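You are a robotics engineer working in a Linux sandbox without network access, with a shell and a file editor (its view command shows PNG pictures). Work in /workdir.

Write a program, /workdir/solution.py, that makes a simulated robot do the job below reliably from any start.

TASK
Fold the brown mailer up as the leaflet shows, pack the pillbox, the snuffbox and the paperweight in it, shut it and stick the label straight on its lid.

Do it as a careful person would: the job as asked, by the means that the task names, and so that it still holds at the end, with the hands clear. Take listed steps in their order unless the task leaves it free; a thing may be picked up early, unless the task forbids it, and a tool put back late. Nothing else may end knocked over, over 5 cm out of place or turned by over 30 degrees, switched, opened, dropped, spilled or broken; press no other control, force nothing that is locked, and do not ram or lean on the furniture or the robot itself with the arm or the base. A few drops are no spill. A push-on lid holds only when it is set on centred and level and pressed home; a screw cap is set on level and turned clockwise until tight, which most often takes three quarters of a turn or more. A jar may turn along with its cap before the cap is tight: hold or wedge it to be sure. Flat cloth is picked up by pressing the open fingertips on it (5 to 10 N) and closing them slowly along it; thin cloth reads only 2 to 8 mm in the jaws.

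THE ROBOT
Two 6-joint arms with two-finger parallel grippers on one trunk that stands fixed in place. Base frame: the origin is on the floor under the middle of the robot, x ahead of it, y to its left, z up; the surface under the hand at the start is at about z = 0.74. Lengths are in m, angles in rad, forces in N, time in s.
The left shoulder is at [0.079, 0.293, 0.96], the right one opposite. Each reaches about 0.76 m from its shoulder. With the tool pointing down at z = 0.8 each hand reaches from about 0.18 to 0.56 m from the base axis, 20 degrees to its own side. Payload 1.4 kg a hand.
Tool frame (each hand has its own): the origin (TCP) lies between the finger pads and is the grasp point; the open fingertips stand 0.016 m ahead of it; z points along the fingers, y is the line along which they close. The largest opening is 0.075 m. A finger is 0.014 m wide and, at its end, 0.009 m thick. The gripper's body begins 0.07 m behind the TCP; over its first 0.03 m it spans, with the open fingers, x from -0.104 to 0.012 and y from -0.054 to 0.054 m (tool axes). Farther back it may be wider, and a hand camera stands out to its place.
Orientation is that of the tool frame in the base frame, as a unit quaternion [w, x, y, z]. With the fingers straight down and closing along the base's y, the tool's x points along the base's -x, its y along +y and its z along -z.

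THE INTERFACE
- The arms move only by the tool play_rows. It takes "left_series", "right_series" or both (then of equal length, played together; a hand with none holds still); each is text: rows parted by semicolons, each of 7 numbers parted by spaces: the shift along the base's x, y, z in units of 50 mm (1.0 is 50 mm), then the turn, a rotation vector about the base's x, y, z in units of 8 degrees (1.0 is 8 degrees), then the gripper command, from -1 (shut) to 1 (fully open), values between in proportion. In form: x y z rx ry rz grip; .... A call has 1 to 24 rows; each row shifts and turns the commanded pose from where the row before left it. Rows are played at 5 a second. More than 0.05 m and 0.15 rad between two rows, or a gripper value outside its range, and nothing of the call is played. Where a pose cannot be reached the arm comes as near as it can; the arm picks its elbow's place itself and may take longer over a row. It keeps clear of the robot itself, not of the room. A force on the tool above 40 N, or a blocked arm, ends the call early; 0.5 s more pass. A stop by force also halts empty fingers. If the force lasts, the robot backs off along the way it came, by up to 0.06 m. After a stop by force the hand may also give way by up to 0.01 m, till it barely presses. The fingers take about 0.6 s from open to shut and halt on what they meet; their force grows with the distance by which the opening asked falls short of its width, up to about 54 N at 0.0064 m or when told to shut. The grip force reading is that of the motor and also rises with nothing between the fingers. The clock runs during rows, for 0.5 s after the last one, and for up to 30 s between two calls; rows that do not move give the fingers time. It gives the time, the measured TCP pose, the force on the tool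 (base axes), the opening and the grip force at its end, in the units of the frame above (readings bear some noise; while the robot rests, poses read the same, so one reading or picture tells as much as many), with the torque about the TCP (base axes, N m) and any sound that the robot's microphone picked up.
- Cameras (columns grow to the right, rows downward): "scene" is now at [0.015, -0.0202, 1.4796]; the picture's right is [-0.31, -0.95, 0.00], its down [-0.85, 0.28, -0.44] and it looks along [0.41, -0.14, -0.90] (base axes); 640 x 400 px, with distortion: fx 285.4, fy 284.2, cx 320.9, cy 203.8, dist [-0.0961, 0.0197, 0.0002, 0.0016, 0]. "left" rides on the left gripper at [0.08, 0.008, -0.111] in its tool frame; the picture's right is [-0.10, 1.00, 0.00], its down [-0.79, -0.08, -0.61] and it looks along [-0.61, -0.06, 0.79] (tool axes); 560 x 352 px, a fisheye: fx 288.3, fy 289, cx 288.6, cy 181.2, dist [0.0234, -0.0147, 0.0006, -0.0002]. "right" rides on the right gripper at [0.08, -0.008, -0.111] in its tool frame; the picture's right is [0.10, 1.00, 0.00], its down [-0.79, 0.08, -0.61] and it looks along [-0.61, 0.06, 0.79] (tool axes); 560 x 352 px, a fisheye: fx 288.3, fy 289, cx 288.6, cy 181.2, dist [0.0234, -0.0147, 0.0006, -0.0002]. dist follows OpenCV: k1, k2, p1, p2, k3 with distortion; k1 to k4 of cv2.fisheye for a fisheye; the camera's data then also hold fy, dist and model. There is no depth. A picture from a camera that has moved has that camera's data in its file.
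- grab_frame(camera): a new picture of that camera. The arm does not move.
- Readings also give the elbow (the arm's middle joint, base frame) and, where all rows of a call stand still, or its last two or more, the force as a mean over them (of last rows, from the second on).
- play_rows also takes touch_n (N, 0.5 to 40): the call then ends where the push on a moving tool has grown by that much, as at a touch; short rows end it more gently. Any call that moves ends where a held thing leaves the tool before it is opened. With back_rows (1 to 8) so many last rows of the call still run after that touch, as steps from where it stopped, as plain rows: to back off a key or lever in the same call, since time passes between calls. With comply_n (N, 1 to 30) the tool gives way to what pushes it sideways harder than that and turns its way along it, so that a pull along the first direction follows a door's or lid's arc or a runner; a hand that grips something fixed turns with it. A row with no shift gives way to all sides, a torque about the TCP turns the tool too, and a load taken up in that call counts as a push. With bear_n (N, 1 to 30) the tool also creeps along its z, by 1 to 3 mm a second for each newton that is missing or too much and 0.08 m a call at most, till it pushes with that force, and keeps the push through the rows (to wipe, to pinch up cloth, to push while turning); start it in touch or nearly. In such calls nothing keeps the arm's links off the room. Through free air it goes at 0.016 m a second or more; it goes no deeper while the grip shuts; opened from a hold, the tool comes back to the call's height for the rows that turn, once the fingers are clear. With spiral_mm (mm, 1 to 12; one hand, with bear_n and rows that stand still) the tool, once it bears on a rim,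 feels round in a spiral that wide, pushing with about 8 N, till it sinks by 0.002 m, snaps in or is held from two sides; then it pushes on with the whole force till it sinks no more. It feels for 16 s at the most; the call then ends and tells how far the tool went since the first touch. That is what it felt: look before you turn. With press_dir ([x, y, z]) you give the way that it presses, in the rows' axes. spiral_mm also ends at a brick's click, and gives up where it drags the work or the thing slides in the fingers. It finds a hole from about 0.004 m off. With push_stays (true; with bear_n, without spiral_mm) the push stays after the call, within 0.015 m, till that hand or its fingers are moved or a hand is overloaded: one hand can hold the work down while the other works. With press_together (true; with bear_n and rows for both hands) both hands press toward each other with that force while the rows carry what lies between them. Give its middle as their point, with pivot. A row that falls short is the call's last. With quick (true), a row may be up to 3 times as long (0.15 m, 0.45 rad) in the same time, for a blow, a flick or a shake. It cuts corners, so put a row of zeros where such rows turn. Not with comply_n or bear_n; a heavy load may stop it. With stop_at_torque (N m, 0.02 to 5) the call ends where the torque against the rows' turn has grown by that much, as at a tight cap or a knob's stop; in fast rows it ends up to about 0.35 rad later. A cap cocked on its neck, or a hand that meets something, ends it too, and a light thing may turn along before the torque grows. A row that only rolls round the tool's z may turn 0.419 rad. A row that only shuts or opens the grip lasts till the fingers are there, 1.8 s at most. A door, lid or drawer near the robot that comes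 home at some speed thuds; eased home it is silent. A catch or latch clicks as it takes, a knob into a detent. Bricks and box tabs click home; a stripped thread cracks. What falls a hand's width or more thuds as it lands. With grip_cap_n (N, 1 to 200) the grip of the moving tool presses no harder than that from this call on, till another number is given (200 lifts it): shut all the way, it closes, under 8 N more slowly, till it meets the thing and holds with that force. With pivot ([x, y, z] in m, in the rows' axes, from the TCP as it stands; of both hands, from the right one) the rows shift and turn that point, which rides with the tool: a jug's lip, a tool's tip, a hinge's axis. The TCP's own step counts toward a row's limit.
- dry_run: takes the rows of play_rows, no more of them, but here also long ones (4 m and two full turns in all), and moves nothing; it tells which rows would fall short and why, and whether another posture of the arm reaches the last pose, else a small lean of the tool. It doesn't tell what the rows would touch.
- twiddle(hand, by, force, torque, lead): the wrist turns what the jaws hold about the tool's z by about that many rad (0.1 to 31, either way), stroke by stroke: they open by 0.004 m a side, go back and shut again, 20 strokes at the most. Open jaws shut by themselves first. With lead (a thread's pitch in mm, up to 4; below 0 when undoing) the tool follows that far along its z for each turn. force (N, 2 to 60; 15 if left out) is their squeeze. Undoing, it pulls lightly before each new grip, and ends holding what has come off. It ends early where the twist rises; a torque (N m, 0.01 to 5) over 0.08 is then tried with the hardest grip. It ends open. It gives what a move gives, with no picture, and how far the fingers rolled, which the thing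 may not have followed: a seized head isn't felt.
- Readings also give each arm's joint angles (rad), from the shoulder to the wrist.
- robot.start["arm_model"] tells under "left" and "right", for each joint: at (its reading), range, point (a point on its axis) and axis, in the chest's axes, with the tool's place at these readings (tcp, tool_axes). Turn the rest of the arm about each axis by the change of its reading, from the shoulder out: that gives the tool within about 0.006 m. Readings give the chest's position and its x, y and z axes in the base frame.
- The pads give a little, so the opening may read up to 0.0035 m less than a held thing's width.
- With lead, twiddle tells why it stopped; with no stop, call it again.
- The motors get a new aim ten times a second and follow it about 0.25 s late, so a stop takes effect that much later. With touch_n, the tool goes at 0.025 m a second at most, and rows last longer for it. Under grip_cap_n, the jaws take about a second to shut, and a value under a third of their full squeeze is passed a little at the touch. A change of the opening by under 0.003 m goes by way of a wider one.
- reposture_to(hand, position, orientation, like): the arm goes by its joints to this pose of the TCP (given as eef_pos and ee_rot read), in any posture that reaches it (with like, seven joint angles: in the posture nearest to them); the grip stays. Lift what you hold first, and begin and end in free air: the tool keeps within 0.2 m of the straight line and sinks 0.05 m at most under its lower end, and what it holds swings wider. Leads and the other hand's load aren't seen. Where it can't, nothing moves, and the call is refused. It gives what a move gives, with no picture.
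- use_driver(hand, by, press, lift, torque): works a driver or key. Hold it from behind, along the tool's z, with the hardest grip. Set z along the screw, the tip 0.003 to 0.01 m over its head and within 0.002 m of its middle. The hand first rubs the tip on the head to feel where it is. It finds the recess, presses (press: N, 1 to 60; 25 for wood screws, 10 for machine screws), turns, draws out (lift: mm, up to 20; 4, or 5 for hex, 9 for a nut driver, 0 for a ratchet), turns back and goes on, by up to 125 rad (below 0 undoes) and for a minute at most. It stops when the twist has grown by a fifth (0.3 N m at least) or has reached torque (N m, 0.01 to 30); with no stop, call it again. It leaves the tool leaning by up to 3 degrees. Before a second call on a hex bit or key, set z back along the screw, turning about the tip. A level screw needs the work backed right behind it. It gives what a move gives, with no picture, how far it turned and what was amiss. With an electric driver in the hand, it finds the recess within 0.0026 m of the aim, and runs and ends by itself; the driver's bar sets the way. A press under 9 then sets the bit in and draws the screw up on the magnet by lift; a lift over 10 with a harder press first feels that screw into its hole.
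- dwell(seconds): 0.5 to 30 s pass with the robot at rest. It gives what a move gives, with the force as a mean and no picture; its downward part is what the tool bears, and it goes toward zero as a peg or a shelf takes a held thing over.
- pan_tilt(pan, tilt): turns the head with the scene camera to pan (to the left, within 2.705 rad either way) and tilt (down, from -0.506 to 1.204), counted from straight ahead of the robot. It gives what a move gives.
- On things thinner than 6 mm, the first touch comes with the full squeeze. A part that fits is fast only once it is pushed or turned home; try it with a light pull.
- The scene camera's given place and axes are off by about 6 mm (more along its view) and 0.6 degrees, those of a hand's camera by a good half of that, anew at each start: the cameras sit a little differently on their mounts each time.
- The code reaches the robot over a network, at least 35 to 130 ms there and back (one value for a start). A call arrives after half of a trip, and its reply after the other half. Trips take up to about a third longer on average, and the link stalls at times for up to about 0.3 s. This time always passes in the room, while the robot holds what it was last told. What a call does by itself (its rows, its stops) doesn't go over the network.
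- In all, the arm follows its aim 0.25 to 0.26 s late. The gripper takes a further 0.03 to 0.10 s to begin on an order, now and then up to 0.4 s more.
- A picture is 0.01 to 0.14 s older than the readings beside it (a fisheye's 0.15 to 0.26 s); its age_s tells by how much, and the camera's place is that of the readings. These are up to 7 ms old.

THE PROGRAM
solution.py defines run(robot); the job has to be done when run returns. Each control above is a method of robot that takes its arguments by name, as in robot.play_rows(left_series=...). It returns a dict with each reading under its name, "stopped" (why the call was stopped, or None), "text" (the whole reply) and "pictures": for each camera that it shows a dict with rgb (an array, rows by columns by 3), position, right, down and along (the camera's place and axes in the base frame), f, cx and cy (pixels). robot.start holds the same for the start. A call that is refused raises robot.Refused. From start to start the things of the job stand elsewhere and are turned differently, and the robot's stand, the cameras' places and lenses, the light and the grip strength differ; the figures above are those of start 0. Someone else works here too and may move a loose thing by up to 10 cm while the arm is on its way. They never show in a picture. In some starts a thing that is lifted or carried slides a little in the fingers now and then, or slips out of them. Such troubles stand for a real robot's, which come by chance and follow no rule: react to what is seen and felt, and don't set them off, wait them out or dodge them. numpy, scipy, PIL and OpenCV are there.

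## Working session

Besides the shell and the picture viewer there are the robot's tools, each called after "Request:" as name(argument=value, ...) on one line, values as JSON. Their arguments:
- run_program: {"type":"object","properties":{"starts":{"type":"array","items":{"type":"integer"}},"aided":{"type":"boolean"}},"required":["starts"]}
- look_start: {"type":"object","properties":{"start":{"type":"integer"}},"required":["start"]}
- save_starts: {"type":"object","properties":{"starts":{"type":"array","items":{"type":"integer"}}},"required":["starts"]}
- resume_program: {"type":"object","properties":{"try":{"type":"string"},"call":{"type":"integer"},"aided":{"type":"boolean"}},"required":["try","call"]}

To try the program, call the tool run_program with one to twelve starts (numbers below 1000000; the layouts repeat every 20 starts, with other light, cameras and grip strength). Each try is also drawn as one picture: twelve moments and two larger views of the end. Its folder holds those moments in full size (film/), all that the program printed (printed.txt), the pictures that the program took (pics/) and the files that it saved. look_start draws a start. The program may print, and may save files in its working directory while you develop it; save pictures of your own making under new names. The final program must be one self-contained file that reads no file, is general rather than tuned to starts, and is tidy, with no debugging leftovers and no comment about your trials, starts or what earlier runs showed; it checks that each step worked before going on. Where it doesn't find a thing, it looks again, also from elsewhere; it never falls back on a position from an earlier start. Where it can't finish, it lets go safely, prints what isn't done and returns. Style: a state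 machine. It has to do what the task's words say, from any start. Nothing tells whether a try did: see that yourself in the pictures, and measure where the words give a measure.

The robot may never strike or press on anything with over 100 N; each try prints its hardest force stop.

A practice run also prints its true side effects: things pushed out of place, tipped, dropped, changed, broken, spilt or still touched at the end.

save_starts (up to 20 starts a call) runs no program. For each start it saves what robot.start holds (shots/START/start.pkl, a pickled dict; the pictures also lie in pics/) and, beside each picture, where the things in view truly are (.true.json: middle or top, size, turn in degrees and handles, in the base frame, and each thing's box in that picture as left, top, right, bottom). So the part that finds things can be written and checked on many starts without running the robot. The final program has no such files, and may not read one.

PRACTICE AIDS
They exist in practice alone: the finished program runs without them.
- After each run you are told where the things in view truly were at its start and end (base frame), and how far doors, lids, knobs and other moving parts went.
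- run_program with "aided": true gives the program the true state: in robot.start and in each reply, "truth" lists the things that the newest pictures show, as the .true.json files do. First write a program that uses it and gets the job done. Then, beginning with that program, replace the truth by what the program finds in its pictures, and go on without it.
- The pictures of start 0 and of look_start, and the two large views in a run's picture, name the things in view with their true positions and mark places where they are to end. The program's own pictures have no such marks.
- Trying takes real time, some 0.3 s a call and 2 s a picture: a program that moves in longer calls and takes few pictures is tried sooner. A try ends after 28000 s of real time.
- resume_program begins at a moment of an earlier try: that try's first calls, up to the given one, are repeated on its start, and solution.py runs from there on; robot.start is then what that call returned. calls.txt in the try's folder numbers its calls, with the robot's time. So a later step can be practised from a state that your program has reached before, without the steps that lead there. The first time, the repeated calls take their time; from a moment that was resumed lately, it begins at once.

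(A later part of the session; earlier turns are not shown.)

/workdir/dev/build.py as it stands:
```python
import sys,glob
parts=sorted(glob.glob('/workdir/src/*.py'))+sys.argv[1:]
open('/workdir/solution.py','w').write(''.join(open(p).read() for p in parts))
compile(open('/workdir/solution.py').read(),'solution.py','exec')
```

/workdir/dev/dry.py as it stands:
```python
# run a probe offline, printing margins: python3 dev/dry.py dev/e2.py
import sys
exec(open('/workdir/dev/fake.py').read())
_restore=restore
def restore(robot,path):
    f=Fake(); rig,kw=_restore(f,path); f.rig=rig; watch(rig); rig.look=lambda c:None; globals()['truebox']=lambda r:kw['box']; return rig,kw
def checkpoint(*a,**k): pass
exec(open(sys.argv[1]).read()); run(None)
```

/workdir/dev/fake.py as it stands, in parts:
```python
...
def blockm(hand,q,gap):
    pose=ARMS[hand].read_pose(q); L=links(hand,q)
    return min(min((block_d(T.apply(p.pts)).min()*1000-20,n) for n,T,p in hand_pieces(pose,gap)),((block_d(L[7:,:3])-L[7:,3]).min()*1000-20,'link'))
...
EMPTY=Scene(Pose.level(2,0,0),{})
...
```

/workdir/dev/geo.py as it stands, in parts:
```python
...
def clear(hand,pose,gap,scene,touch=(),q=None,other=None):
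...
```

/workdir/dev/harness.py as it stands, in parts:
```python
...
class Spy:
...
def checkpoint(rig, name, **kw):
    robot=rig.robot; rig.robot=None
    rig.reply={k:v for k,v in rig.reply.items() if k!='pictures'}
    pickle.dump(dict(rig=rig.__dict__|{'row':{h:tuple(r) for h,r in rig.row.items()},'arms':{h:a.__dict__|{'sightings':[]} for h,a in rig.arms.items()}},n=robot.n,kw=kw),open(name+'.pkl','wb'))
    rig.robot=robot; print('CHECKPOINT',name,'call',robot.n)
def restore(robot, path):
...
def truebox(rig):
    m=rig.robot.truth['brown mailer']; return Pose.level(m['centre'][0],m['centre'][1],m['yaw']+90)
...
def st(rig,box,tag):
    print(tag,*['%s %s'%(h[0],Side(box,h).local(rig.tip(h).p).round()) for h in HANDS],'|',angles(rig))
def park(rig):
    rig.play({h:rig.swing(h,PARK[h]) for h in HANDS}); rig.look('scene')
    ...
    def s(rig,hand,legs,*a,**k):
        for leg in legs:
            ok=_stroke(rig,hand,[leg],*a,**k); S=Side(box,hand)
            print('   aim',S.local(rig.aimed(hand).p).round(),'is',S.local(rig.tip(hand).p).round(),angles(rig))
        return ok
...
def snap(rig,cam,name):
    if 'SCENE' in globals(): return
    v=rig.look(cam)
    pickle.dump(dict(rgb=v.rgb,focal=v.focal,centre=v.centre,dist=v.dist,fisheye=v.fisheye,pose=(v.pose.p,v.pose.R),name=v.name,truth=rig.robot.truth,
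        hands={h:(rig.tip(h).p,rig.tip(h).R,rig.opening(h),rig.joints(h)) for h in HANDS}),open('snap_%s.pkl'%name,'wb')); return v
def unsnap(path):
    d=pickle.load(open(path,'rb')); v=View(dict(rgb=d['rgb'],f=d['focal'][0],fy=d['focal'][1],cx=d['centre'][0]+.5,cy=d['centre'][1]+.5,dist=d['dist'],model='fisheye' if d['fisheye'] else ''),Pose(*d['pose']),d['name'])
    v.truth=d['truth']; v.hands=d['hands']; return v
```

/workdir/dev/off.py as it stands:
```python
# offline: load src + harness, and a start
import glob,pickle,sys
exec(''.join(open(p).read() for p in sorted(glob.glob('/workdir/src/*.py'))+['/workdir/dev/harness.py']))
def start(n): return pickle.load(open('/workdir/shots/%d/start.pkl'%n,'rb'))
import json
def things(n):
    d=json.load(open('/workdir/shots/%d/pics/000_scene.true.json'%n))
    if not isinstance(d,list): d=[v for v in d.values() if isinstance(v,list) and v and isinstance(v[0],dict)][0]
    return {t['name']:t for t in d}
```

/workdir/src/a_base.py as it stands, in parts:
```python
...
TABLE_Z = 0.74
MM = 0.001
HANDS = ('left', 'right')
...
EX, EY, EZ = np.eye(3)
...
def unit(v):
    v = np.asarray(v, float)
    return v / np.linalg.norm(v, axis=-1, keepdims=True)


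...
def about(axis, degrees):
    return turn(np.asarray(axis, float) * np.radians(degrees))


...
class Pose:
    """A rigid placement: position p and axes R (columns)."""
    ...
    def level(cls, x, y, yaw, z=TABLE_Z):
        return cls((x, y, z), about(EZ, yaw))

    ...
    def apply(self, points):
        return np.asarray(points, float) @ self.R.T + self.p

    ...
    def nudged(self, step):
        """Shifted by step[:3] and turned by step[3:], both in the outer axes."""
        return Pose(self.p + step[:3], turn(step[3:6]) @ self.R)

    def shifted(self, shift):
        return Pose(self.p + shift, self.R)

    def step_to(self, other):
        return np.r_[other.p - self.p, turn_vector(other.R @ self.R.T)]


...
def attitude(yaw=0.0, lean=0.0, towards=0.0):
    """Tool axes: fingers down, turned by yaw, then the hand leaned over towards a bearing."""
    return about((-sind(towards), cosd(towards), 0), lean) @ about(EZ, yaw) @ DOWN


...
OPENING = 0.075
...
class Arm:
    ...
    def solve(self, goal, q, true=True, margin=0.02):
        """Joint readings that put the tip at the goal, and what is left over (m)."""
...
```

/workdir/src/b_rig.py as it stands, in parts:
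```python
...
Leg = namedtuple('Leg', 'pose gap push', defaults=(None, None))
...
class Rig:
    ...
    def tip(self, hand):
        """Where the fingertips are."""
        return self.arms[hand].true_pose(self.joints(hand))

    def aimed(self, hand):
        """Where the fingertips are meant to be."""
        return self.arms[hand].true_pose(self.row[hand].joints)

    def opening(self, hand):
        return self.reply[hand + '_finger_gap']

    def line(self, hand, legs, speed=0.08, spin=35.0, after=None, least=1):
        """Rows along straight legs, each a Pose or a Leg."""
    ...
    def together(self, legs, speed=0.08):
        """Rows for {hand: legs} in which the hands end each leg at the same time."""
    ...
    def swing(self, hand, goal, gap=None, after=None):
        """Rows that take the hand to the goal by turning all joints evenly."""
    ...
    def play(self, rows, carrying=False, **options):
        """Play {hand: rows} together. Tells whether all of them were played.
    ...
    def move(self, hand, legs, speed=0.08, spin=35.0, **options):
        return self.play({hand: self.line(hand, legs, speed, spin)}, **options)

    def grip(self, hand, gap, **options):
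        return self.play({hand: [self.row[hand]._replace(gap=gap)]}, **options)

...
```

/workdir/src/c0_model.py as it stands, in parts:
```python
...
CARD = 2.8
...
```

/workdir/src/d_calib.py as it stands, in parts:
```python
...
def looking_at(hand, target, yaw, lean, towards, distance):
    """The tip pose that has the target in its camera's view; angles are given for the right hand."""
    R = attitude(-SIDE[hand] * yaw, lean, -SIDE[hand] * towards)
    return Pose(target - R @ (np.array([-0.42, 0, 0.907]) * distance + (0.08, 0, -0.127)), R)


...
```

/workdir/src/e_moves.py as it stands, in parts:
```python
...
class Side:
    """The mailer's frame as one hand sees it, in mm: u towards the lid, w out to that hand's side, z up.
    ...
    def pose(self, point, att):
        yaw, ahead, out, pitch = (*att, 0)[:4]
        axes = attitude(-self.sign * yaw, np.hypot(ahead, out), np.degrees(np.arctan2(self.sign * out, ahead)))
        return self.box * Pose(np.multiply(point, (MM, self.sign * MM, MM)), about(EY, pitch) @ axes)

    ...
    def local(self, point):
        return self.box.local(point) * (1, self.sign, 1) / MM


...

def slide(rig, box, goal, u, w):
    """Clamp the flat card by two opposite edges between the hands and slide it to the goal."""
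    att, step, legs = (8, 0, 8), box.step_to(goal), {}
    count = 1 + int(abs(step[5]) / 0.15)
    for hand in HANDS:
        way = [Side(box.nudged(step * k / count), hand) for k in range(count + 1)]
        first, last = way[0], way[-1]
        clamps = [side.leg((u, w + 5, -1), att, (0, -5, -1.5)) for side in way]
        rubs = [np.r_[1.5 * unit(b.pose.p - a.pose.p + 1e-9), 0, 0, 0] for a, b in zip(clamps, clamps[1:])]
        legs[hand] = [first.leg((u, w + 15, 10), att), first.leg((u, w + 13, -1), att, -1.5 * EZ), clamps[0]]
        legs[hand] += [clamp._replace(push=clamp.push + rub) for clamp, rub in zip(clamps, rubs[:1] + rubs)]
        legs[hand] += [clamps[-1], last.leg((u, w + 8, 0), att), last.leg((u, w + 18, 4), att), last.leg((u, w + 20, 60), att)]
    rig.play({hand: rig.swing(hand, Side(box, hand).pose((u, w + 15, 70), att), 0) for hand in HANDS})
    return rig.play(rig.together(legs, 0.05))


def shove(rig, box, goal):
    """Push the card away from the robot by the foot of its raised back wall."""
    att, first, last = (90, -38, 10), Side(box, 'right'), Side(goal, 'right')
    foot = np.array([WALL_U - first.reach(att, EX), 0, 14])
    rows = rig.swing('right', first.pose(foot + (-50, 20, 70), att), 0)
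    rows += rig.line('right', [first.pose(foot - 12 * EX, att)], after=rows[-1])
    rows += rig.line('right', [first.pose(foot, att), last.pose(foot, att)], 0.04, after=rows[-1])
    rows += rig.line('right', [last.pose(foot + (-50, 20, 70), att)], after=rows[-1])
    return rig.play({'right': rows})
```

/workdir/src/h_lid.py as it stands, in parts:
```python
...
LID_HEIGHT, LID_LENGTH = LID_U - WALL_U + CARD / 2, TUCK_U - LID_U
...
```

View /workdir/v/leaf_a.png

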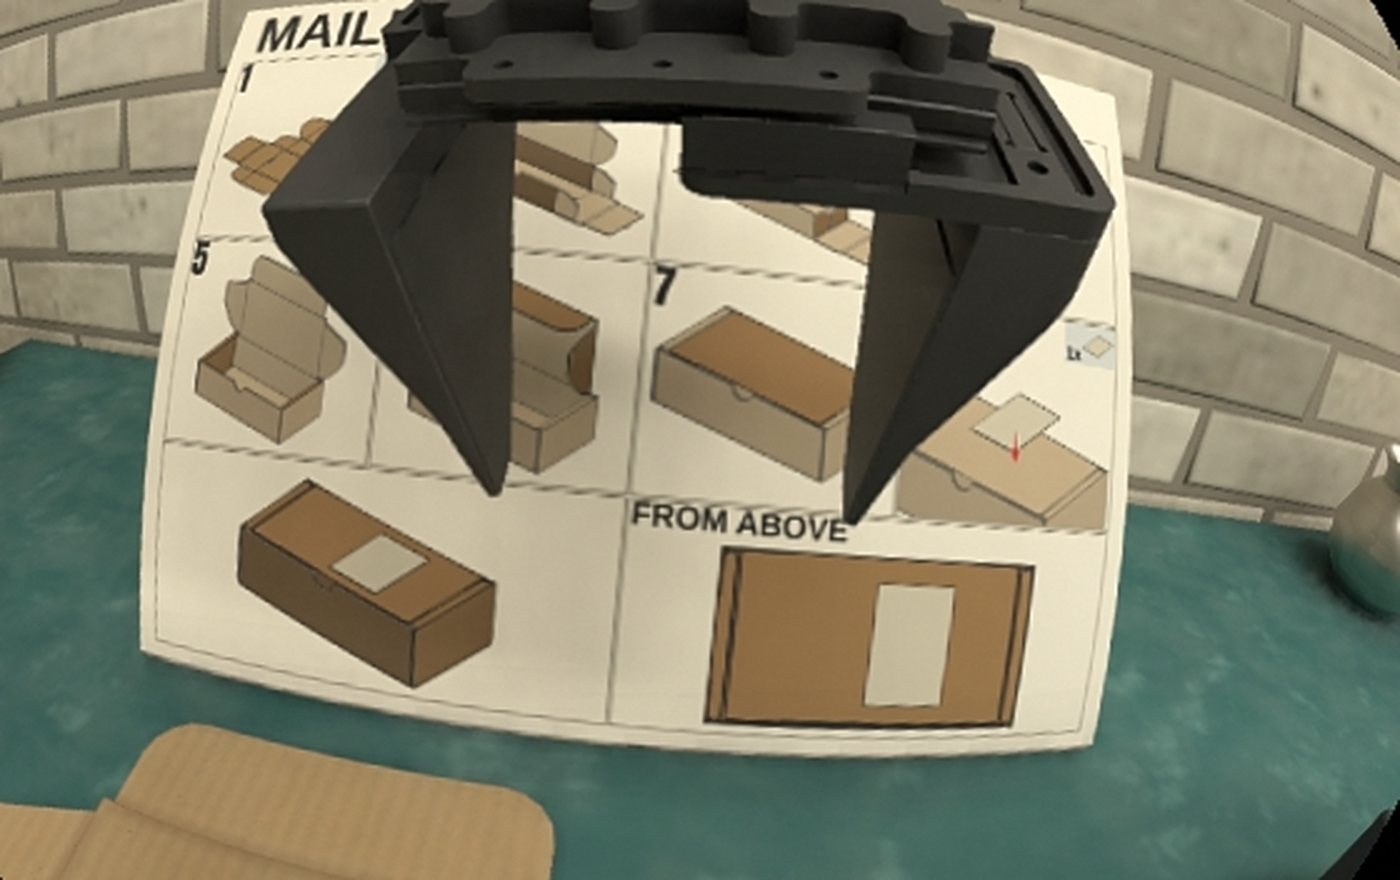

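```bash
cd /workdir && ls v | head -80; python3 - <<'E'
exec(open('/workdir/dev/off.py').read())
for n in range(20):
    T=things(n); l=T.get('label'); f=T.get('label feeder')
    if l and f:
        d=(np.array(l['centre'])-f['centre'])@about(EZ,f['yaw'])*1000
        print(n,np.array(l['centre'])*1000,l['yaw'],np.array(f['centre'])*1000,f['yaw'],d,np.array(l['size'])*1000,np.array(f['size'])*1000)
    else: print(n,l,f)
print(things(16)['label'],things(16)['label feeder'])
v=unsnap('runs/079_start16/snap_shut.pkl'); print([ (k,{a:b for a,b in t.items() if a!='box'}) for k,t in v.truth.items() if 'label' in k or 'goal' in str(t)])
E
```

```text
a.png
geo.png
leaf_a.png
m0.png
m12.png
m16.png
m4.png
m8.png
mosaic.png
s0.png
sc.png
top.png
0 {'name': 'label', 'centre': [0.425, -0.435, 0.815], 'size': [0.05, 0.075, 0.0], 'yaw': -109.0, 'tilt': 0, 'foot_top_z': [0.815, 0.816], 'box': [401, 133, 422, 154]} None
1 {'name': 'label', 'centre': [0.478, -0.236, 0.815], 'size': [0.05, 0.075, 0.0], 'yaw': -115.0, 'tilt': 0, 'foot_top_z': [0.815, 0.816], 'box': [374, 110, 398, 137]} None
2 {'name': 'label', 'centre': [0.438, -0.447, 0.815], 'size': [0.05, 0.075, 0.0], 'yaw': -83.0, 'tilt': 0, 'foot_top_z': [0.815, 0.816], 'box': [442, 121, 472, 149]} None
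3 [ 408. -481.  815.] -69.0 [ 451. -465.  777.] -69.0 [ -0.5 -45.9  38. ] [50. 75.  0.] [120. 118.  75.]
4 {'name': 'label', 'centre': [0.445, -0.456, 0.815], 'size': [0.05, 0.075, 0.0], 'yaw': -68.0, 'tilt': 0, 'foot_top_z': [0.815, 0.816], 'box': [401, 108, 433, 134]} None
5 [ 345. -448.  815.] -75.0 [ 389. -436.  777.] -75.0 [  0.2 -45.6  38. ] [50. 75.  0.] [120. 118.  75.]
6 {'name': 'label', 'centre': [0.375, -0.325, 0.815], 'size': [0.05, 0.075, 0.0], 'yaw': -112.0, 'tilt': 0, 'foot_top_z': [0.815, 0.816], 'box': [446, 177, 472, 209]} None
7 {'name': 'label', 'centre': [0.389, -0.351, 0.815], 'size': [0.05, 0.075, 0.0], 'yaw': -97.0, 'tilt': 0, 'foot_top_z': [0.815, 0.816], 'box': [432, 143, 456, 172]} None
8 {'name': 'label', 'centre': [0.48, -0.33, 0.815], 'size': [0.05, 0.075, 0.0], 'yaw': -111.0, 'tilt': 0, 'foot_top_z': [0.815, 0.816]} None
9 {'name': 'label', 'centre': [0.403, -0.24, 0.815], 'size': [0.05, 0.075, 0.0], 'yaw': -123.0, 'tilt': 0, 'foot_top_z': [0.815, 0.816], 'box': [366, 177, 391, 203]} None
10 [ 309. -460.  815.] -80.0 [ 353. -452.  777.] -80.0 [  0.2 -44.7  38. ] [50. 75.  0.] [120. 118.  75.]
11 {'name': 'label', 'centre': [0.454, -0.501, 0.815], 'size': [0.05, 0.075, 0.0], 'yaw': -68.0, 'tilt': 0, 'foot_top_z': [0.815, 0.816], 'box': [367, 147, 401, 171]} None
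12 [ 251. -250.  815.] -125.0 [ 288. -276.  777.] -125.0 [ -0.1 -45.2  38. ] [50. 75.  0.] [120. 118.  75.]
13 {'name': 'label', 'centre': [0.393, -0.31, 0.815], 'size': [0.05, 0.075, 0.0], 'yaw': -72.0, 'tilt': 0, 'foot_top_z': [0.815, 0.816], 'box': [451, 185, 486, 219]} None
14 {'name': 'label', 'centre': [0.334, -0.255, 0.815], 'size': [0.05, 0.075, 0.0], 'yaw': -115.0, 'tilt': 0, 'foot_top_z': [0.815, 0.816], 'box': [468, 184, 496, 219]} None
15 {'name': 'label', 'centre': [0.494, -0.409, 0.815], 'size': [0.05, 0.075, 0.0], 'yaw': -79.0, 'tilt': 0, 'foot_top_z': [0.815, 0.816], 'box': [467, 145, 497, 173]} None
16 [ 346. -382.  815.] -68.0 [ 388. -365.  777.] -68.0 [  0.  -45.3  38. ] [50. 75.  0.] [120. 118.  75.]
17 {'name': 'label', 'centre': [0.463, -0.358, 0.815], 'size': [0.05, 0.075, 0.0], 'yaw': -71.0, 'tilt': 0, 'foot_top_z': [0.815, 0.816], 'box': [401, 118, 429, 144]} None
18 {'name': 'label', 'centre': [0.505, -0.415, 0.815], 'size': [0.05, 0.075, 0.0], 'yaw': -120.0, 'tilt': 0, 'foot_top_z': [0.815, 0.816]} None
19 {'name': 'label', 'centre': [0.326, -0.406, 0.815], 'size': [0.05, 0.075, 0.0], 'yaw': -80.0, 'tilt': 0, 'foot_top_z': [0.815, 0.816], 'box': [417, 139, 450, 170]} None
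{'name': 'label', 'centre': [0.346, -0.382, 0.815], 'size': [0.05, 0.075, 0.0], 'yaw': -68.0, 'tilt': 0, 'foot_top_z': [0.815, 0.816], 'box': [454, 189, 487, 220]} {'name': 'label feeder', 'centre': [0.388, -0.365, 0.777], 'size': [0.12, 0.118, 0.075], 'yaw': -68.0, 'tilt': 0, 'foot_top_z': [0.74, 0.815], 'box': [420, 166, 489, 227]}
[('label', {'name': 'label', 'centre': [0.345, -0.383, 0.815], 'size': [0.05, 0.075, 0.0], 'yaw': -68.0, 'tilt': 0, 'foot_top_z': [0.815, 0.816]}), ('label feeder', {'name': 'label feeder', 'centre': [0.387, -0.365, 0.777], 'size': [0.12, 0.118, 0.075], 'yaw': -68.0, 'tilt': 0, 'foot_top_z': [0.74, 0.815]})]
```

```bash
cd /workdir && cat > dev/e2.py <<'E'
DRY='SCENE' in globals()
def run(robot):
    rig,kw=restore(robot,'/workdir/runs/079_start16/p14.pkl'); box=kw['box']
    L=Pose.level(0.345,-0.383,22,0.815)
    for k,(yaw,lean,tow,d) in enumerate(((0,0,0,0.17),(22,20,202,0.16),(-60,5,-90,0.17),(-70,15,90,0.19),(100,25,-70,0.17))):
        try: rig.play({'right':rig.swing('right',looking_at('right',L.p+(0,0,0.0),yaw,lean,tow,d+0.04),OPENING)})
        except Failure as e: print(e); continue
        rig.grip('right',OPENING); snap(rig,'right','f%d'%k); print(k,rig.tip('right').p*1000)
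    rig.play({'right':rig.swing('right',looking_at('right',box.apply((0,0,0.05)),0,10,180,0.25),OPENING)}); rig.grip('right',OPENING); snap(rig,'right','lid')
    st(rig,box,'end')
E
python3 dev/dry.py dev/e2.py 2>&1 | cut -c1-170| uniq; python3 dev/build.py dev/harness.py dev/e2.py
```

```text
run<<module>     
grip<run         
0 [ 336.8 -383.   878.5]
run<<module>     
grip<run         
1 [ 324.3 -391.4  864.8]
run<<module>     
grip<run         
2 [ 340.9 -381.5  878.8]
run<<module>     
grip<run         
3 [ 339.3 -346.8  889.8]
the right hand cannot reach [ 0.4 -0.4  0.9]
run<<module>     
grip<run         
end l [-169.  385.  230.] r [-42.   4. 144.] | 
```

```bash
cd /workdir && cat > dev/e2.py <<'E'
DRY='SCENE' in globals()
def run(robot):
    rig,kw=restore(robot,'/workdir/runs/079_start16/p14.pkl'); box=kw['box']
    L=Pose.level(0.345,-0.383,22,0.815)
    for k,(yaw,lean,tow,d) in enumerate(((0,0,0,0.17),(22,20,202,0.16),(95,58,-85,0.21),(65,55,-115,0.21),(0,0,0,0.25))):
        try: rig.play({'right':rig.swing('right',looking_at('right',L.p+(0,0,0.0),yaw,lean,tow,d+0.04),OPENING)})
        except Failure as e: print(e); continue
        rig.grip('right',OPENING); snap(rig,'right','f%d'%k); print(k,rig.tip('right').p*1000,rig.tip('right').apply((0.08,0,-0.127))*1000)
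    rig.play({'right':rig.swing('right',looking_at('right',box.apply((0,0,0.05)),0,10,180,0.25),OPENING)}); rig.grip('right',OPENING); snap(rig,'right','lid')
    st(rig,box,'end')
E
python3 dev/dry.py dev/e2.py 2>&1 | cut -c1-170| uniq; python3 dev/build.py dev/harness.py dev/e2.py
```

```text
run<<module>     
grip<run         
0 [ 336.8 -383.   878.5] [ 256.8 -383.  1005.5]
run<<module>     
grip<run         
1 [ 324.3 -391.4  864.8] [ 214.3 -435.8  956.7]
the right hand cannot reach [ 0.4 -0.5  0.8]
the right hand cannot reach [ 0.3 -0.5  0.9]
run<<module>     
grip<run         
4 [ 303.2 -383.   951. ] [ 223.2 -383.  1078. ]
run<<module>     
grip<run         
end l [-169.  385.  230.] r [-42.   4. 144.] | 
```

```bash
cd /workdir && cat > dev/e2.py <<'E'
DRY='SCENE' in globals()
def run(robot):
    rig,kw=restore(robot,'/workdir/runs/079_start16/p14.pkl'); box=kw['box']
    L=Pose.level(0.345,-0.383,22,0.815)
    for k,(h,yaw,lean,tow,d) in enumerate((('right',0,0,0,0.17),('right',22,20,202,0.16),('right',0,0,0,0.25),('right',-50,55,130,0.2),('right',-25,50,150,0.17))):
        try: rig.play({h:rig.swing(h,looking_at(h,L.p+(0,0,0.0),yaw,lean,tow,d+0.04),OPENING)})
        except Failure as e: print(e); continue
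        rig.grip(h,OPENING); snap(rig,h,'f%d'%k); print(k,rig.tip(h).p*1000,rig.tip(h).apply((0.08,0,-0.127))*1000)
    rig.move('right',[rig.aimed('right').shifted(0.06*EZ)])
    rig.play({'right':rig.swing('right',looking_at('right',box.apply((0,0,0.05)),0,10,180,0.25),OPENING)}); rig.grip('right',OPENING); snap(rig,'right','lid')
    st(rig,box,'end')
E
python3 dev/dry.py dev/e2.py 2>&1 | cut -c1-170| uniq; python3 dev/build.py dev/harness.py dev/e2.py
```

```text
run<<module>     
grip<run         
0 [ 336.8 -383.   878.5] [ 256.8 -383.  1005.5]
run<<module>     
grip<run         
1 [ 324.3 -391.4  864.8] [ 214.3 -435.8  956.7]
run<<module>     
grip<run         
2 [ 303.2 -383.   951. ] [ 223.2 -383.  1078. ]
run<<module>     r.block -4(cam@13/14)
grip<run         r.block -4(cam@0/1)
3 [ 289.6 -317.   850. ] [ 193.2 -202.1  857.3]
run<<module>     r.lim 7(j3@4/5) r.block -11(cam@4/5)
grip<run         r.lim 7(j3@0/1) r.block -11(cam@0/1)
4 [ 298.  -356.7  849.5] [ 165.9 -288.5  870.1]
move<run         r.lim 10(j3@0/4) r.block 2(cam@0/4)
run<<module>     
grip<run         
end l [-169.  385.  230.] r [-42.   4. 144.] | 
```

```bash
cd /workdir && sed -i "s/('right',-50,55,130,0.2),('right',-25,50,150,0.17)/('right',-62,55,118,0.2)/" dev/e2.py && python3 dev/dry.py dev/e2.py 2>&1 | cut -c1-170| uniq; python3 dev/build.py dev/harness.py dev/e2.py
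```

```text
run<<module>     
grip<run         
0 [ 336.8 -383.   878.5] [ 256.8 -383.  1005.5]
run<<module>     
grip<run         
1 [ 324.3 -391.4  864.8] [ 214.3 -435.8  956.7]
run<<module>     
grip<run         
2 [ 303.2 -383.   951. ] [ 223.2 -383.  1078. ]
run<<module>     
grip<run         
3 [ 304.5 -306.9  850. ] [ 234.1 -174.5  857.3]
move<run         
run<<module>     
grip<run         
end l [-169.  385.  230.] r [-42.   4. 144.] | 
```

Request:
resume_program(try="079_start16", call=347, aided=true)

```text
start 16: the program ran to its end; ended at 790 s after 16 calls; force stops 0; side effects: none; picture: runs/080_start16/film.png
truly, at the start (base frame, m): brown mailer middle [0.369, -0.034, 0.741], turned -101.0 degrees; pillbox middle [0.295, 0.306, 0.751], turned -124.0 degrees; brown mailer inside top [0.373, -0.035, 0.743], turned -101.0 degrees; snuffbox middle [0.502, 0.289, 0.751], turned -43.0 degrees; paperweight middle [0.364, 0.264, 0.751], turned -109.0 degrees; label middle [0.346, -0.382, 0.815], turned -68.0 degrees; label feeder middle [0.388, -0.365, 0.777], turned -68.0 degrees; brown mailer left front ear middle [0.316, 0.096, 0.741], turned to -0.0 degrees (shut 90.0, open 0.0); brown mailer left inner wall middle [0.406, 0.149, 0.741], turned to -0.0 degrees (shut 90.0, open 0.0); brown mailer left wall top middle [0.4, 0.12, 0.741], turned to -0.0 degrees (shut 90.0, open 0.0); brown mailer left outer wall middle [0.394, 0.09, 0.741], turned to -0.0 degrees (shut 90.0, open 0.0); brown mailer front wall middle [0.292, -0.018, 0.741], turned to 0.0 degrees (shut 90.0, open 0.0); brown mailer left back ear middle [0.469, 0.066, 0.741], turned to 0.0 degrees (shut 90.0, open 0.0); brown mailer right inner wall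 middle [0.333, -0.217, 0.741], turned to 0.0 degrees (shut 90.0, open 0.0); brown mailer back wall middle [0.447, -0.049, 0.741], turned to -0.0 degrees (shut 90.0, open 0.0); brown mailer right wall top middle [0.339, -0.188, 0.741], turned to -0.0 degrees (shut 90.0, open 0.0)
truly, at the end (base frame, m): brown mailer middle [0.375, 0.002, 0.741], turned -95.0 degrees; pillbox middle [0.388, -0.059, 0.754], turned -55.0 degrees; brown mailer inside top [0.379, 0.002, 0.743], turned -95.0 degrees; snuffbox middle [0.376, -0.006, 0.754], turned -99.0 degrees; paperweight middle [0.386, 0.044, 0.754], turned -72.0 degrees; label middle [0.345, -0.383, 0.815], turned -68.0 degrees; brown mailer lid middle [0.375, 0.002, 0.794], turned to 91.3 degrees (shut 90.0, open 0.0); brown mailer front wall middle [0.323, 0.007, 0.769], turned to 89.1 degrees (shut 90.0, open 0.0); brown mailer tuck flap middle [0.326, 0.006, 0.768], turned to 88.5 degrees (shut 90.0, open 0.0); brown mailer right wall top middle [0.367, -0.093, 0.797], turned to 84.4 degrees (shut 90.0, open 0.0); brown mailer left wall top middle [0.383, 0.097, 0.796], turned to 94.4 degrees (shut 90.0, open 0.0); brown mailer right lid wing middle [0.368, -0.085, 0.774], turned to 88.9 degrees (shut 90.0, open 0.0); brown mailer right inner wall middle [0.367, -0.089, 0.77], turned to 94.8 degrees (shut 90.0, open 0.0); brown mailer back wall middle [0.426, -0.002, 0.769], turned to 91.4 degrees (shut 90.0, open 0.0); brown mailer left lid wing middle [0.383, 0.089, 0.774], turned to 88.8 degrees (shut 90.0, open 0.0); brown mailer right outer wall middle [0.367, -0.096, 0.769], turned to 89.5 degrees (shut 90.0, open 0.0)
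truly, parts that move: brown mailer left front ear turns from 90 (shut) to 0 (open) degrees: -0 at the start, -0 to -0 on the way, -0 at the end; brown mailer left inner wall turns from 90 (shut) to 0 (open) degrees: -0 at the start, -0 to 93.6 on the way, 84.9 at the end; brown mailer left wall top turns from 90 (shut) to 0 (open) degrees: -0 at the start, -0 to 94.4 on the way, 94.4 at the end; brown mailer left outer wall turns from 90 (shut) to 0 (open) degrees: -0 at the start, -0 to 89.5 on the way, 89.5 at the end; brown mailer front wall turns from 90 (shut) to 0 (open) degrees: 0 at the start, 0 to 89.3 on the way, 89.1 at the end; brown mailer left back ear turns from 90 (shut) to 0 (open) degrees: 0 at the start, 0 to 0 on the way, 0 at the end; brown mailer right inner wall turns from 90 (shut) to 0 (open) degrees: 0 at the start, 0 to 94.8 on the way, 94.8 at the end; brown mailer back wall turns from 90 (shut) to 0 (open) degrees: -0 at the start, -0 to 91.4 on the way, 91.4 at the end
0 [ 336.4 -383.3  879. ] [ 256.3 -382.7 1005.9]
1 [ 324.6 -391.9  864.7] [ 214.2 -435.8  956.3]
2 [ 302.8 -383.1  950.7] [ 223.5 -383.3 1078.1]
3 [ 305.4 -306.4  850.7] [ 234.  -174.6  858.1]
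end l [-169.  385.  230.] r [-43.   6. 144.] | B=91 F=89 Llidw=88 Lt=94 lid=91 Ri=94 Rlidw=88 Ro=89 Rt=84 tuck=88 | box [375 2 741] -5 t0
```

```bash
cd /workdir && python3 - <<'E'
exec(open('/workdir/dev/off.py').read())
V=[unsnap('runs/080_start16/snap_%s.pkl'%n) for n in ('f0','f1','f3','lid')]
ims=[cv2.resize(v.rgb[::-1,::-1],None,fx=1.5,fy=1.5,interpolation=cv2.INTER_CUBIC) for v in V]
cv2.imwrite('v/a.png',np.vstack([np.hstack(ims[:2]),np.hstack(ims[2:])])[...,::-1])
E
```

```text
(no output)
```

View /workdir/v/a.png

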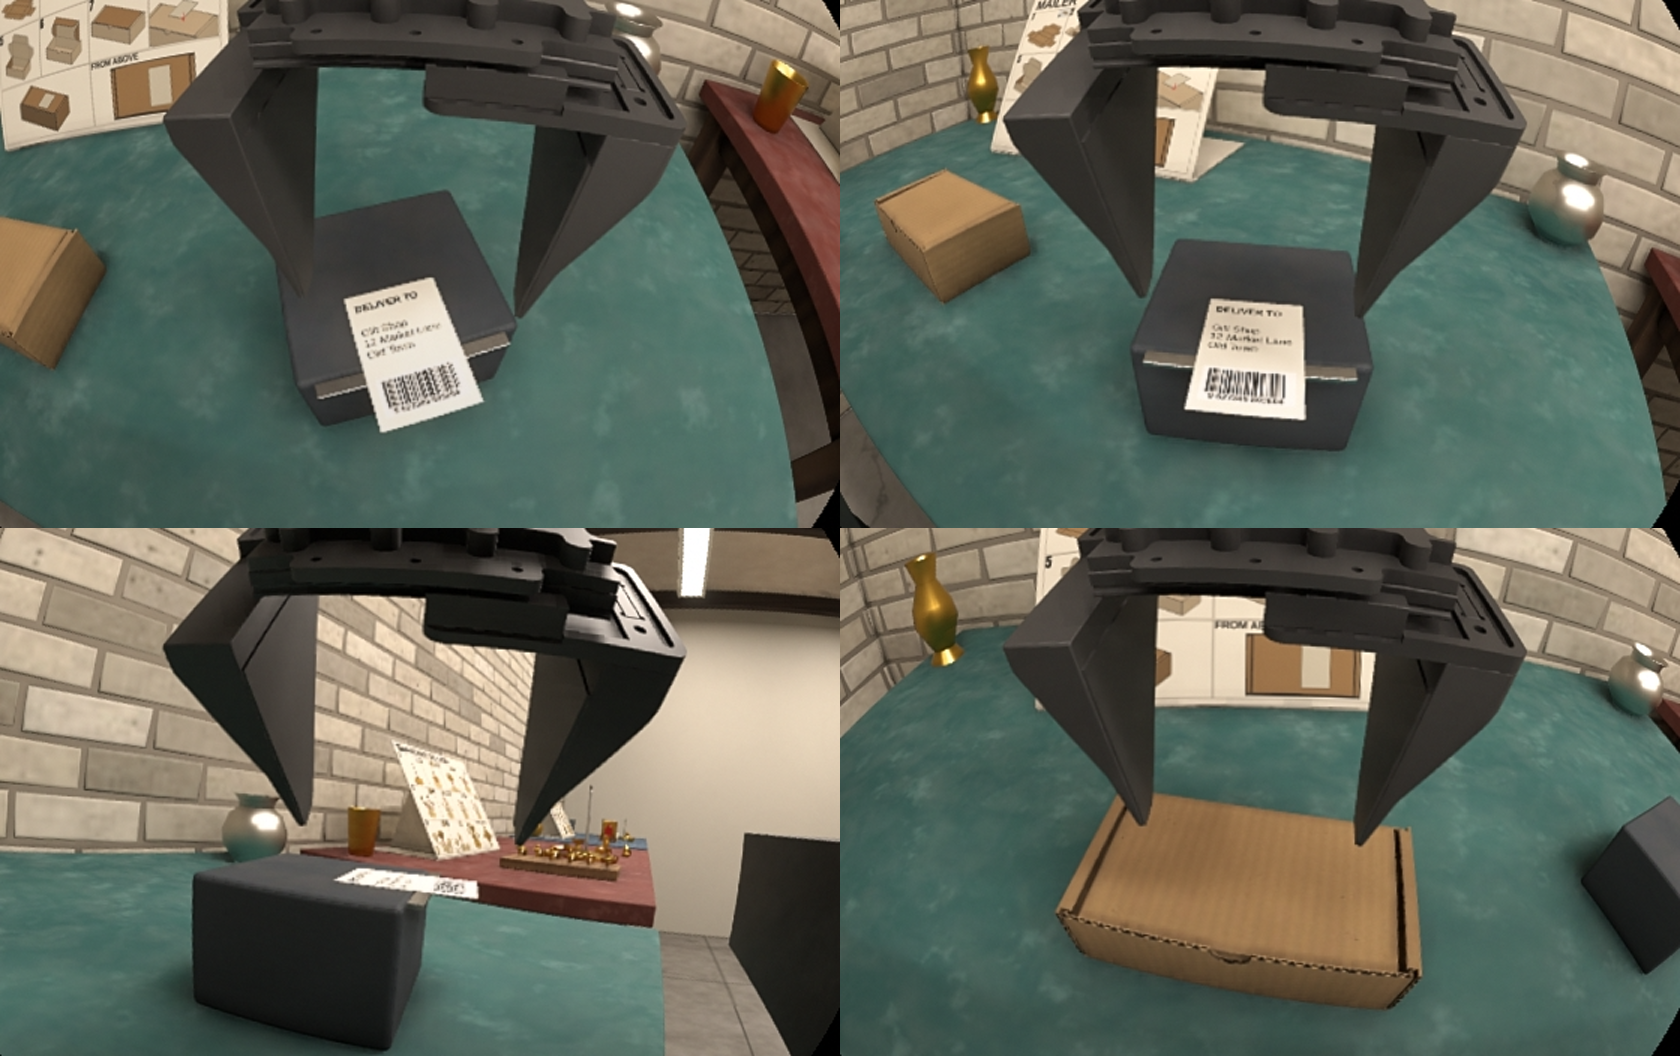

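```bash
cd /workdir
cat > dev/g12.py <<'E'
exec(open('/workdir/dev/opt.py').read())
def marg(h,pose,gap):
    q,miss=ARMS[h].solve(pose,ARMS[h].home,true=False)
    if miss>1e-3: return -99
    lim=ARMS[h].limits; m=np.degrees(np.minimum(q-lim[:,0],lim[:,1]-q).min()); o,_=clear(h,pose,gap,EMPTY,(),q)
    return min(m*2,blockm(h,q,gap)[0]+8,o['table'][0])
cases=[(n,things(n)['label']) for n in range(20)]
cases=[(n,Pose.level(*t['centre'][:2],t['yaw']+90,0.815)) for n,t in cases]+[('box%d'%x,Pose.level(x/1000,-0.026,0,0.806)) for x in (385,420,450)]
leans=(-30,-15,0,15,30,45,60)
print('                   ',*['   %3d  '%l for l in leans])
for n,L in cases:
    S=Side(L,'right'); out=[]
    for lean in leans:
        best=[p for p in (80,75,70,65,60,55,50,45,40,35,30) if min(marg('right',S.pose((u,0,3),(90,0,lean,-p)),0.02) for u in (-26,-55))>=8][:1]
        out.append('   %3d  '%best[0] if best else '    -   ')
    print('%6s %4d %4d %4d'%(n,L.p[0]*1000,L.p[1]*1000,L.yaw),*out)
E
time python3 dev/g12.py
```

```text
                       -30      -15        0       15       30       45       60  
     0  425 -435  -19     70       65       55       50       65       -        -   
     1  478 -236  -25     80       80       80       70       60       55       50  
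     2  438 -447    7     55       60       -        -        -        -        -   
     3  408 -481   21     -        -        -        -        -        -        -   
     4  445 -456   22     -        -        -        -        -        -        -   
     5  345 -448   14     -        -        -        -        -        -        -   
     6  375 -325  -22     65       65       55       40       30       35       -   
     7  389 -351   -7     65       50       40       40       45       -        -   
     8  480 -330  -21     80       75       70       65       60       60       65  
     9  403 -240  -33     70       80       80       75       60       30       -   
    10  309 -460   10     -        -        -        -        -        -        -   
    11  454 -501   22     -        -        -        -        -        -        -   
    12  251 -250  -35     -        -        -        -        -        -        -   
    13  393 -310   18     40       35       40       -        -        -        -   
    14  334 -255  -25     60       55       45       40       -        -        -   
    15  494 -409   11     60       60       65       75       -        -        -   
    16  346 -382   22     -        -        -        -        -        -        -   
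    17  463 -358   19     55       60       65       -        -        -        -   
    18  505 -415  -29     80       80       70       65       65       65       65  
    19  326 -406   10     -        -        -        -        -        -        -   
box385  385  -26    0     60       55       55       55       55       55       45  
box420  420  -26    0     80       70       70       70       65       55       50  
box450  450  -26    0     80       80       70       70       65       60       55  
real	1m10.862s
user	1m10.826s
sys	0m0.100s
```

```bash
cd /workdir && cat > dev/g12.py <<'E'
exec(open('/workdir/dev/opt.py').read())
HP=np.vstack([p.v for p in BODY.values()])
def marg(h,pose,gap):
    q,miss=ARMS[h].solve(pose,ARMS[h].home,true=False)
    if miss>1e-3: return -99
    lim=ARMS[h].limits; m=np.degrees(np.minimum(q-lim[:,0],lim[:,1]-q).min())
    if m<4: return m*2
    return min(m*2,blockm(h,q,gap)[0]+8,(pose.apply(HP)[:,2].min()-TABLE_Z)*1000)
cases=[(n,things(n)['label']) for n in range(20)]
cases=[(n,Pose.level(*t['centre'][:2],t['yaw']+90,0.815)) for n,t in cases]+[('box%d'%x,Pose.level(x/1000,-0.026,0,0.806)) for x in (385,430)]
leans=(-75,-60,-45,-30,0,30,60,75)
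import sys
h=sys.argv[1]
print('                   ',*['%3d'%l for l in leans]*2)
for n,L in cases:
    S=Side(L,h); out=[]
    for yaw in (90,-90):
      for lean in leans:
        best='  -'
        for p in (75,65,55,45,35,25):
            if all(marg(h,S.pose((u,0,3),(yaw,0,0,0))*Pose(R=S.pose((0,0,0),(yaw,0,0,0)).R.T@L.R@about(EY,-p)@L.R.T@S.pose((0,0,0),(yaw,0,lean,0)).R),0.02)>=8 for u in (-26,-45)): best='%3d'%p; break
        out.append(best)
    print('%6s %4d %4d %4d'%(n,L.p[0]*1000,L.p[1]*1000,L.yaw),*out)
E
(python3 dev/g12.py right > /tmp/r.txt &  python3 dev/g12.py left > /tmp/l.txt; wait); cat /tmp/r.txt /tmp/l.txt
```

```text
                    -75 -60 -45 -30   0  30  60  75 -75 -60 -45 -30   0  30  60  75
     0  425 -435  -19   -  75  75  65  55  65   -   -   -   -   -  55  55  65  75   -
     1  478 -236  -25   -   -   -  75  75  65  45  45   -   -   -   -   -  55  35   -
     2  438 -447    7   -  35  55  55  65   -   -   -  45  45  55  55  65  75   -   -
     3  408 -481   21   -   -   -   -   -   -   -   -   -  35  55  65  75  55   -   -
     4  445 -456   22   -   -   -   -   -   -   -   -  25  45  55  65  75  65   -   -
     5  345 -448   14   -  25   -   -   -   -   -   -   -   -  25  45  55  55   -   -
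     6  375 -325  -22   -  35  75  65  55  35  25   -   -   -   -   -  35  35  65   -
     7  389 -351   -7   -  75  75  65  35  45   -   -   -   -   -  45  45  65  75   -
     8  480 -330  -21   -   -  75  75  65  55  65  75   -   -   -   -  65  55  75   -
     9  403 -240  -33   -   -   -  65  75  55  25   -   -   -   -   -   -   -   -   -
    10  309 -460   10   -   -   -   -   -   -   -   -   -   -   -  25  35  35   -   -
    11  454 -501   22   -   -   -   -   -   -   -   -  25  45  55  65  75   -   -   -
    12  251 -250  -35   -   -  55  25   -   -   -   -   -   -   -   -   -   -   -   -
    13  393 -310   18   -  65  55  45  35   -   -   -   -  45  35  35  65  75  35   -
    14  334 -255  -25   -   -  55  55  55  25   -  25   -   -   -   -   -   -  35   -
    15  494 -409   11   -  65  65  55  65   -   -   -  55  55  55  65  75  75   -   -
    16  346 -382   22   -  35   -   -   -   -   -   -   -   -   -  35  55  55   -   -
    17  463 -358   19   -  35  55  55  65   -   -   -  55  55  55  55  75  75   -   -
    18  505 -415  -29   -   -  75  75  65  65  65  75   -   -   -  75  65  65  75   -
    19  326 -406   10   -  35  25   -   -   -   -   -  35   -   -  25  35  55   -   -
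box385  385  -26    0   -   -   -  65  55  55  45   -   -   -   -   -   -  55   -   -
box430  430  -26    0   -   -   -  75  65  65  45   -   -   -   -   -   -  55   -   -
                    -75 -60 -45 -30   0  30  60  75 -75 -60 -45 -30   0  30  60  75
     0  425 -435  -19   -   -   -   -   -   -   -   -   -   -   -   -   -   -   -   -
     1  478 -236  -25   -   -   -   -  75  75  75  75   -   -   -   -  75  75  75   -
     2  438 -447    7   -   -   -   -   -   -   -   -   -   -   -   -   -   -   -   -
     3  408 -481   21   -   -   -   -   -   -   -   -   -   -   -   -   -   -   -   -
     4  445 -456   22   -   -   -   -   -   -   -   -   -   -   -   -   -   -   -   -
     5  345 -448   14   -   -   -   -   -   -   -   -   -   -   -   -   -   -   -   -
     6  375 -325  -22   -   -   -   -   -  65  75  75   -   -   -   -   -  65  75   -
     7  389 -351   -7   -   -   -   -   -  65  65  75   -   -   -   -   -   -  75   -
     8  480 -330  -21   -   -   -   -   -  75  75  75   -   -   -   -  75  75   -   -
     9  403 -240  -33   -   -   -   -  65  75  75  75   -   -   -   -  75  75  75   -
    10  309 -460   10   -   -   -   -   -   -   -   -   -   -   -   -   -   -   -   -
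    11  454 -501   22   -   -   -   -   -   -   -   -   -   -   -   -   -   -   -   -
    12  251 -250  -35   -   -   -   -   -   -  25  35   -   -   -   -   -   -   -   -
    13  393 -310   18   -   -   -   -   -   -  55  45   -   -   -   -   -   -  75   -
    14  334 -255  -25   -   -   -   -   -  45  65  75   -   -   -   -   -  55  75   -
    15  494 -409   11   -   -   -   -   -   -   -   -   -   -   -   -   -   -   -   -
    16  346 -382   22   -   -   -   -   -   -   -  35   -   -   -   -   -   -   -   -
    17  463 -358   19   -   -   -   -   -   -   -  75   -   -   -   -   -   -  75   -
    18  505 -415  -29   -   -   -   -   -   -   -   -   -   -   -   -   -   -   -   -
    19  326 -406   10   -   -   -   -   -   -   -  35   -   -   -   -   -   -   -   -
box385  385  -26    0   -   -   -  55  55  55  45   -   -   -   -   -   -   -   -   -
box430  430  -26    0   -   -   -  65  65  65  55   -   -   -   -   -   -  65   -   -
```

```bash
cd /workdir && cat > src/j_label.py <<'E'


# ---------------------------------------------------------------- the label

LABEL_LENGTH, LABEL_WIDTH, LABEL_Z, LABEL_DEPTH = 75, 50, TABLE_Z + 75 * MM, 8
LABEL_PLACE = (2, -26, LID_HEIGHT + CARD / 2)

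Hold = namedtuple('Hold', 'hand roll slant')


def label_pose(place, hold, along, up, pitch):
    """The tip pose for a hand that has the near end of a label between its jaws; `along` counts from that end."""
    axes = about(EY, -pitch) @ attitude(hold.roll, hold.slant, 90)
    return place * Pose(np.array([along - LABEL_LENGTH / 2, 0, up]) * MM, axes)


def take_label(rig, label, hold, pitch):
    """Pinch the label's free end and peel it off the feeder."""
    bend = (90 - pitch) / 35

    def leg(along, up, gap=0):
        return Leg(label_pose(label, hold, along, up, pitch), gap * MM)

    start = leg(-12, 5 * bend, 30)
    rows = rig.swing(hold.hand, leg(-10, 60).pose, start.gap)
    rig.play({hold.hand: rows + rig.line(hold.hand, [start], after=rows[-1])})
    rig.move(hold.hand, [leg(LABEL_DEPTH + 4 * bend, 3.7 * bend, 30)], 0.04); lst(rig,label,'open')
    rig.move(hold.hand, [leg(LABEL_DEPTH + 4 * bend, 3.7 * bend, 20), leg(LABEL_DEPTH + bend, 4.7 * bend)], 0.008)
    rig.grip(hold.hand, 0); lst(rig,label,'pinched')
    rig.move(hold.hand, [leg(14, 25)], 0.04); lst(rig,label,'up1')
    rig.move(hold.hand, [leg(25, 55)], 0.04); lst(rig,label,'up2')
    rig.move(hold.hand, [leg(25, 100)], 0.06); lst(rig,label,'up3')
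E
cat > dev/e2.py <<'E'
DRY='SCENE' in globals()
def lst(rig,L,tag,h='right'):
    if DRY: return
    snap(rig,h,tag); t=rig.robot.truth.get('label',{})
    print(tag,L.local(rig.tip(h).p)*1000,L.local(rig.aimed(h).p)*1000,'gap %.1f'%(rig.opening(h)*1000),np.array(rig.reply[h+'_wrist_force']),{k:t.get(k) for k in ('centre','size','yaw','tilt','foot_top_z')})
def run(robot):
    rig,kw=restore(robot,'/workdir/runs/079_start16/p14.pkl'); box=kw['box']
    L=Pose.level(0.3455,-0.383,22,0.815)
    hold=Hold('right',-90,-28)
    take_label(rig,L,hold,55)
    checkpoint(rig,'p15',box=box)
    place=box*Pose(np.array(LABEL_PLACE)*MM)
    rig.play({'right':rig.swing('right',label_pose(place,hold,8,70,55))}); lst(rig,place,'over')
    snap(rig,'scene','s')
    rig.play({'left':rig.swing('left',looking_at('left',place.p+(0,0,0.04),85,50,-95,0.25),OPENING)}); rig.grip('left',OPENING); snap(rig,'left','side')
    checkpoint(rig,'p16',box=box)
E
python3 dev/dry.py dev/e2.py 2>&1 | cut -c1-170| uniq; python3 dev/build.py dev/harness.py dev/e2.py
```

```text
take_labe<run    r.lim 10(j4@0/17) r.block 22(cam@16/17)
move<take_labe   r.block 22(cam@0/4)
move<take_labe   
grip<take_labe   
move<take_labe   
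Traceback (most recent call last):
  File "/workdir/dev/dry.py", line 8, in <module>
    exec(open(sys.argv[1]).read()); run(None)
                                    ~~~^^^^^^
  File "<string>", line 13, in run
  File "<string>", line 379, in swing
Failure: the right hand cannot reach [ 0.3 -0.   0.9]
```

```bash
cd /workdir && cat > dev/g13.py <<'E'
exec(open('/workdir/dev/opt.py').read())
HP=np.vstack([p.v for p in BODY.values()])
def marg(h,pose,gap):
    q,miss=ARMS[h].solve(pose,ARMS[h].home,true=False)
    if miss>1e-3: return -99
    lim=ARMS[h].limits; m=np.degrees(np.minimum(q-lim[:,0],lim[:,1]-q).min())
    if m<4: return m*2
    return min(m*2,blockm(h,q,gap)[0]+8,(pose.apply(HP)[:,2].min()-TABLE_Z)*1000)
sl=(45,30,15,0,-15,-30,-45)
print('              ',*['%3d'%l for l in sl]*2)
import sys
for x in (float(sys.argv[1]),):
 for y in (0.0,-0.06):
  for yaw in (0,15,30,45):
    box=Pose.level(x,y,yaw); place=box*Pose(np.array(LABEL_PLACE)*MM); out=[]
    for roll in (90,-90):
      for s in sl:
        ok=[p for p in (75,65,55,45) if all(marg('right',label_pose(place,Hold('right',roll,s),a,u,p),0.01)>=8 for a,u in ((8,45),(-15,8)))]
        out.append('%3d'%ok[0] if ok else '  -')
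    print('%.2f %5.2f %3d'%(x,y,yaw),*out)
E
(python3 dev/g13.py 0.385 > /tmp/r.txt &  python3 dev/g13.py 0.44 > /tmp/l.txt; wait); cat /tmp/r.txt /tmp/l.txt
```

```text
                45  30  15   0 -15 -30 -45  45  30  15   0 -15 -30 -45
0.39  0.00   0   -  55  55  55  55  55  55   -   -   -   -   -  55  45
0.39  0.00  15  65  55  55  55  55  55  55   -   -   -  65  55  55  55
0.39  0.00  30  55  55  55  65  55  55  65   -  65  65  55  55  65  75
0.39  0.00  45  55  55  65  55  65  65   -  65  65  55  65  65  75  75
0.39 -0.06   0   -  55  55  55  55  55  45   -   -   -   -  55  45  45
0.39 -0.06  15  65  55  55  55  55  55  55   -   -   -  55  55  55  55
0.39 -0.06  30  55  55  55  55  55  55  65   -  65  55  55  55  65  75
0.39 -0.06  45  55  55  55  55  65  75   -  55  55  55  65  65  75  75
                45  30  15   0 -15 -30 -45  45  30  15   0 -15 -30 -45
0.44  0.00   0   -  75  75  65  65  65  55   -   -   -   -  65  55  55
0.44  0.00  15  75  75  65  65  65  65  55   -   -  65  65  65  65  65
0.44  0.00  30  75  65  65  65  65  65  65   -  65  65  65  65  75  75
0.44  0.00  45  65  55  65  65  65  75   -  65  65  65  65  75  75  75
0.44 -0.06   0  55  75  75  65  65  55  55   -   -   -  65  55  55  55
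0.44 -0.06  15  75  75  65  65  65  55  55   -   -  65  55  55  65  65
0.44 -0.06  30  75  65  65  65  65  65  75  65  65  65  65  65  75  75
0.44 -0.06  45  55  55  55  65  65   -   -  55  55  65  65  75  75  75
```

```bash
cd /workdir && python3 - <<'E'
s=open('src/e_moves.py').read()
a=s.index('def slide'); b=s.index('def shove')
s=s[:a]+'''def slide(rig, box, goal, u, w, z=-1):
    """Clamp the mailer by two opposite edges or walls between the hands and slide it to the goal."""
    att, step, legs = (8, 0, 8 if z < 0 else 16), box.step_to(goal), {}
    count, down = 1 + int(abs(step[5]) / 0.15), -1.5 * EZ * (z < 0)
    for hand in HANDS:
        way = [Side(box.nudged(step * k / count), hand) for k in range(count + 1)]
        first, last = way[0], way[-1]
        clamps = [side.leg((u, w + 5, z), att, down - 5 * EY) for side in way]
        rubs = [np.r_[1.5 * unit(b.pose.p - a.pose.p + 1e-9), 0, 0, 0] for a, b in zip(clamps, clamps[1:])]
        legs[hand] = [first.leg((u, w + 15, z + 11), att), first.leg((u, w + 13, z), att, down), clamps[0]]
        legs[hand] += [clamp._replace(push=clamp.push + rub) for clamp, rub in zip(clamps, rubs[:1] + rubs)]
        legs[hand] += [clamps[-1], last.leg((u, w + 8, z + 1), att), last.leg((u, w + 18, z + 5), att), last.leg((u, w + 20, z + 61), att)]
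    rig.play({hand: rig.swing(hand, Side(box, hand).pose((u, w + 15, z + 71), att), 0) for hand in HANDS})
    return rig.play(rig.together(legs, 0.05))


'''+s[b:]
open('src/e_moves.py','w').write(s)
s=open('dev/e2.py').read()
s=s.replace("    hold=Hold('right',-90,-28)\n","""    goal=Pose.level(0.40,0.0,30); slide(rig,box,goal,0,100,32); park(rig); box=goal if DRY else truebox(rig); st(rig,box,'turned'); checkpoint(rig,'p14',box=box)
    hold=Hold('right',-90,-10)
""")
open('dev/e2.py','w').write(s)
E
python3 dev/dry.py dev/e2.py 2>&1 | cut -c1-170| uniq; python3 dev/build.py dev/harness.py dev/e2.py
```

```text
slide<run        
slide<run        r.lim 11(j4@32/33)
park<run         l.lim 10(j4@10/14) r.lim 9(j4@13/14)
turned l [ 61. 426. 230.] r [-339.  266.  230.] | 
take_labe<run    r.block 11(link@16/17)
move<take_labe   r.block 16(cam@0/4)
move<take_labe   r.block 18(cam@0/3)
grip<take_labe   r.block 19(cam@0/1)
move<take_labe   
run<<module>     
grip<run         
```

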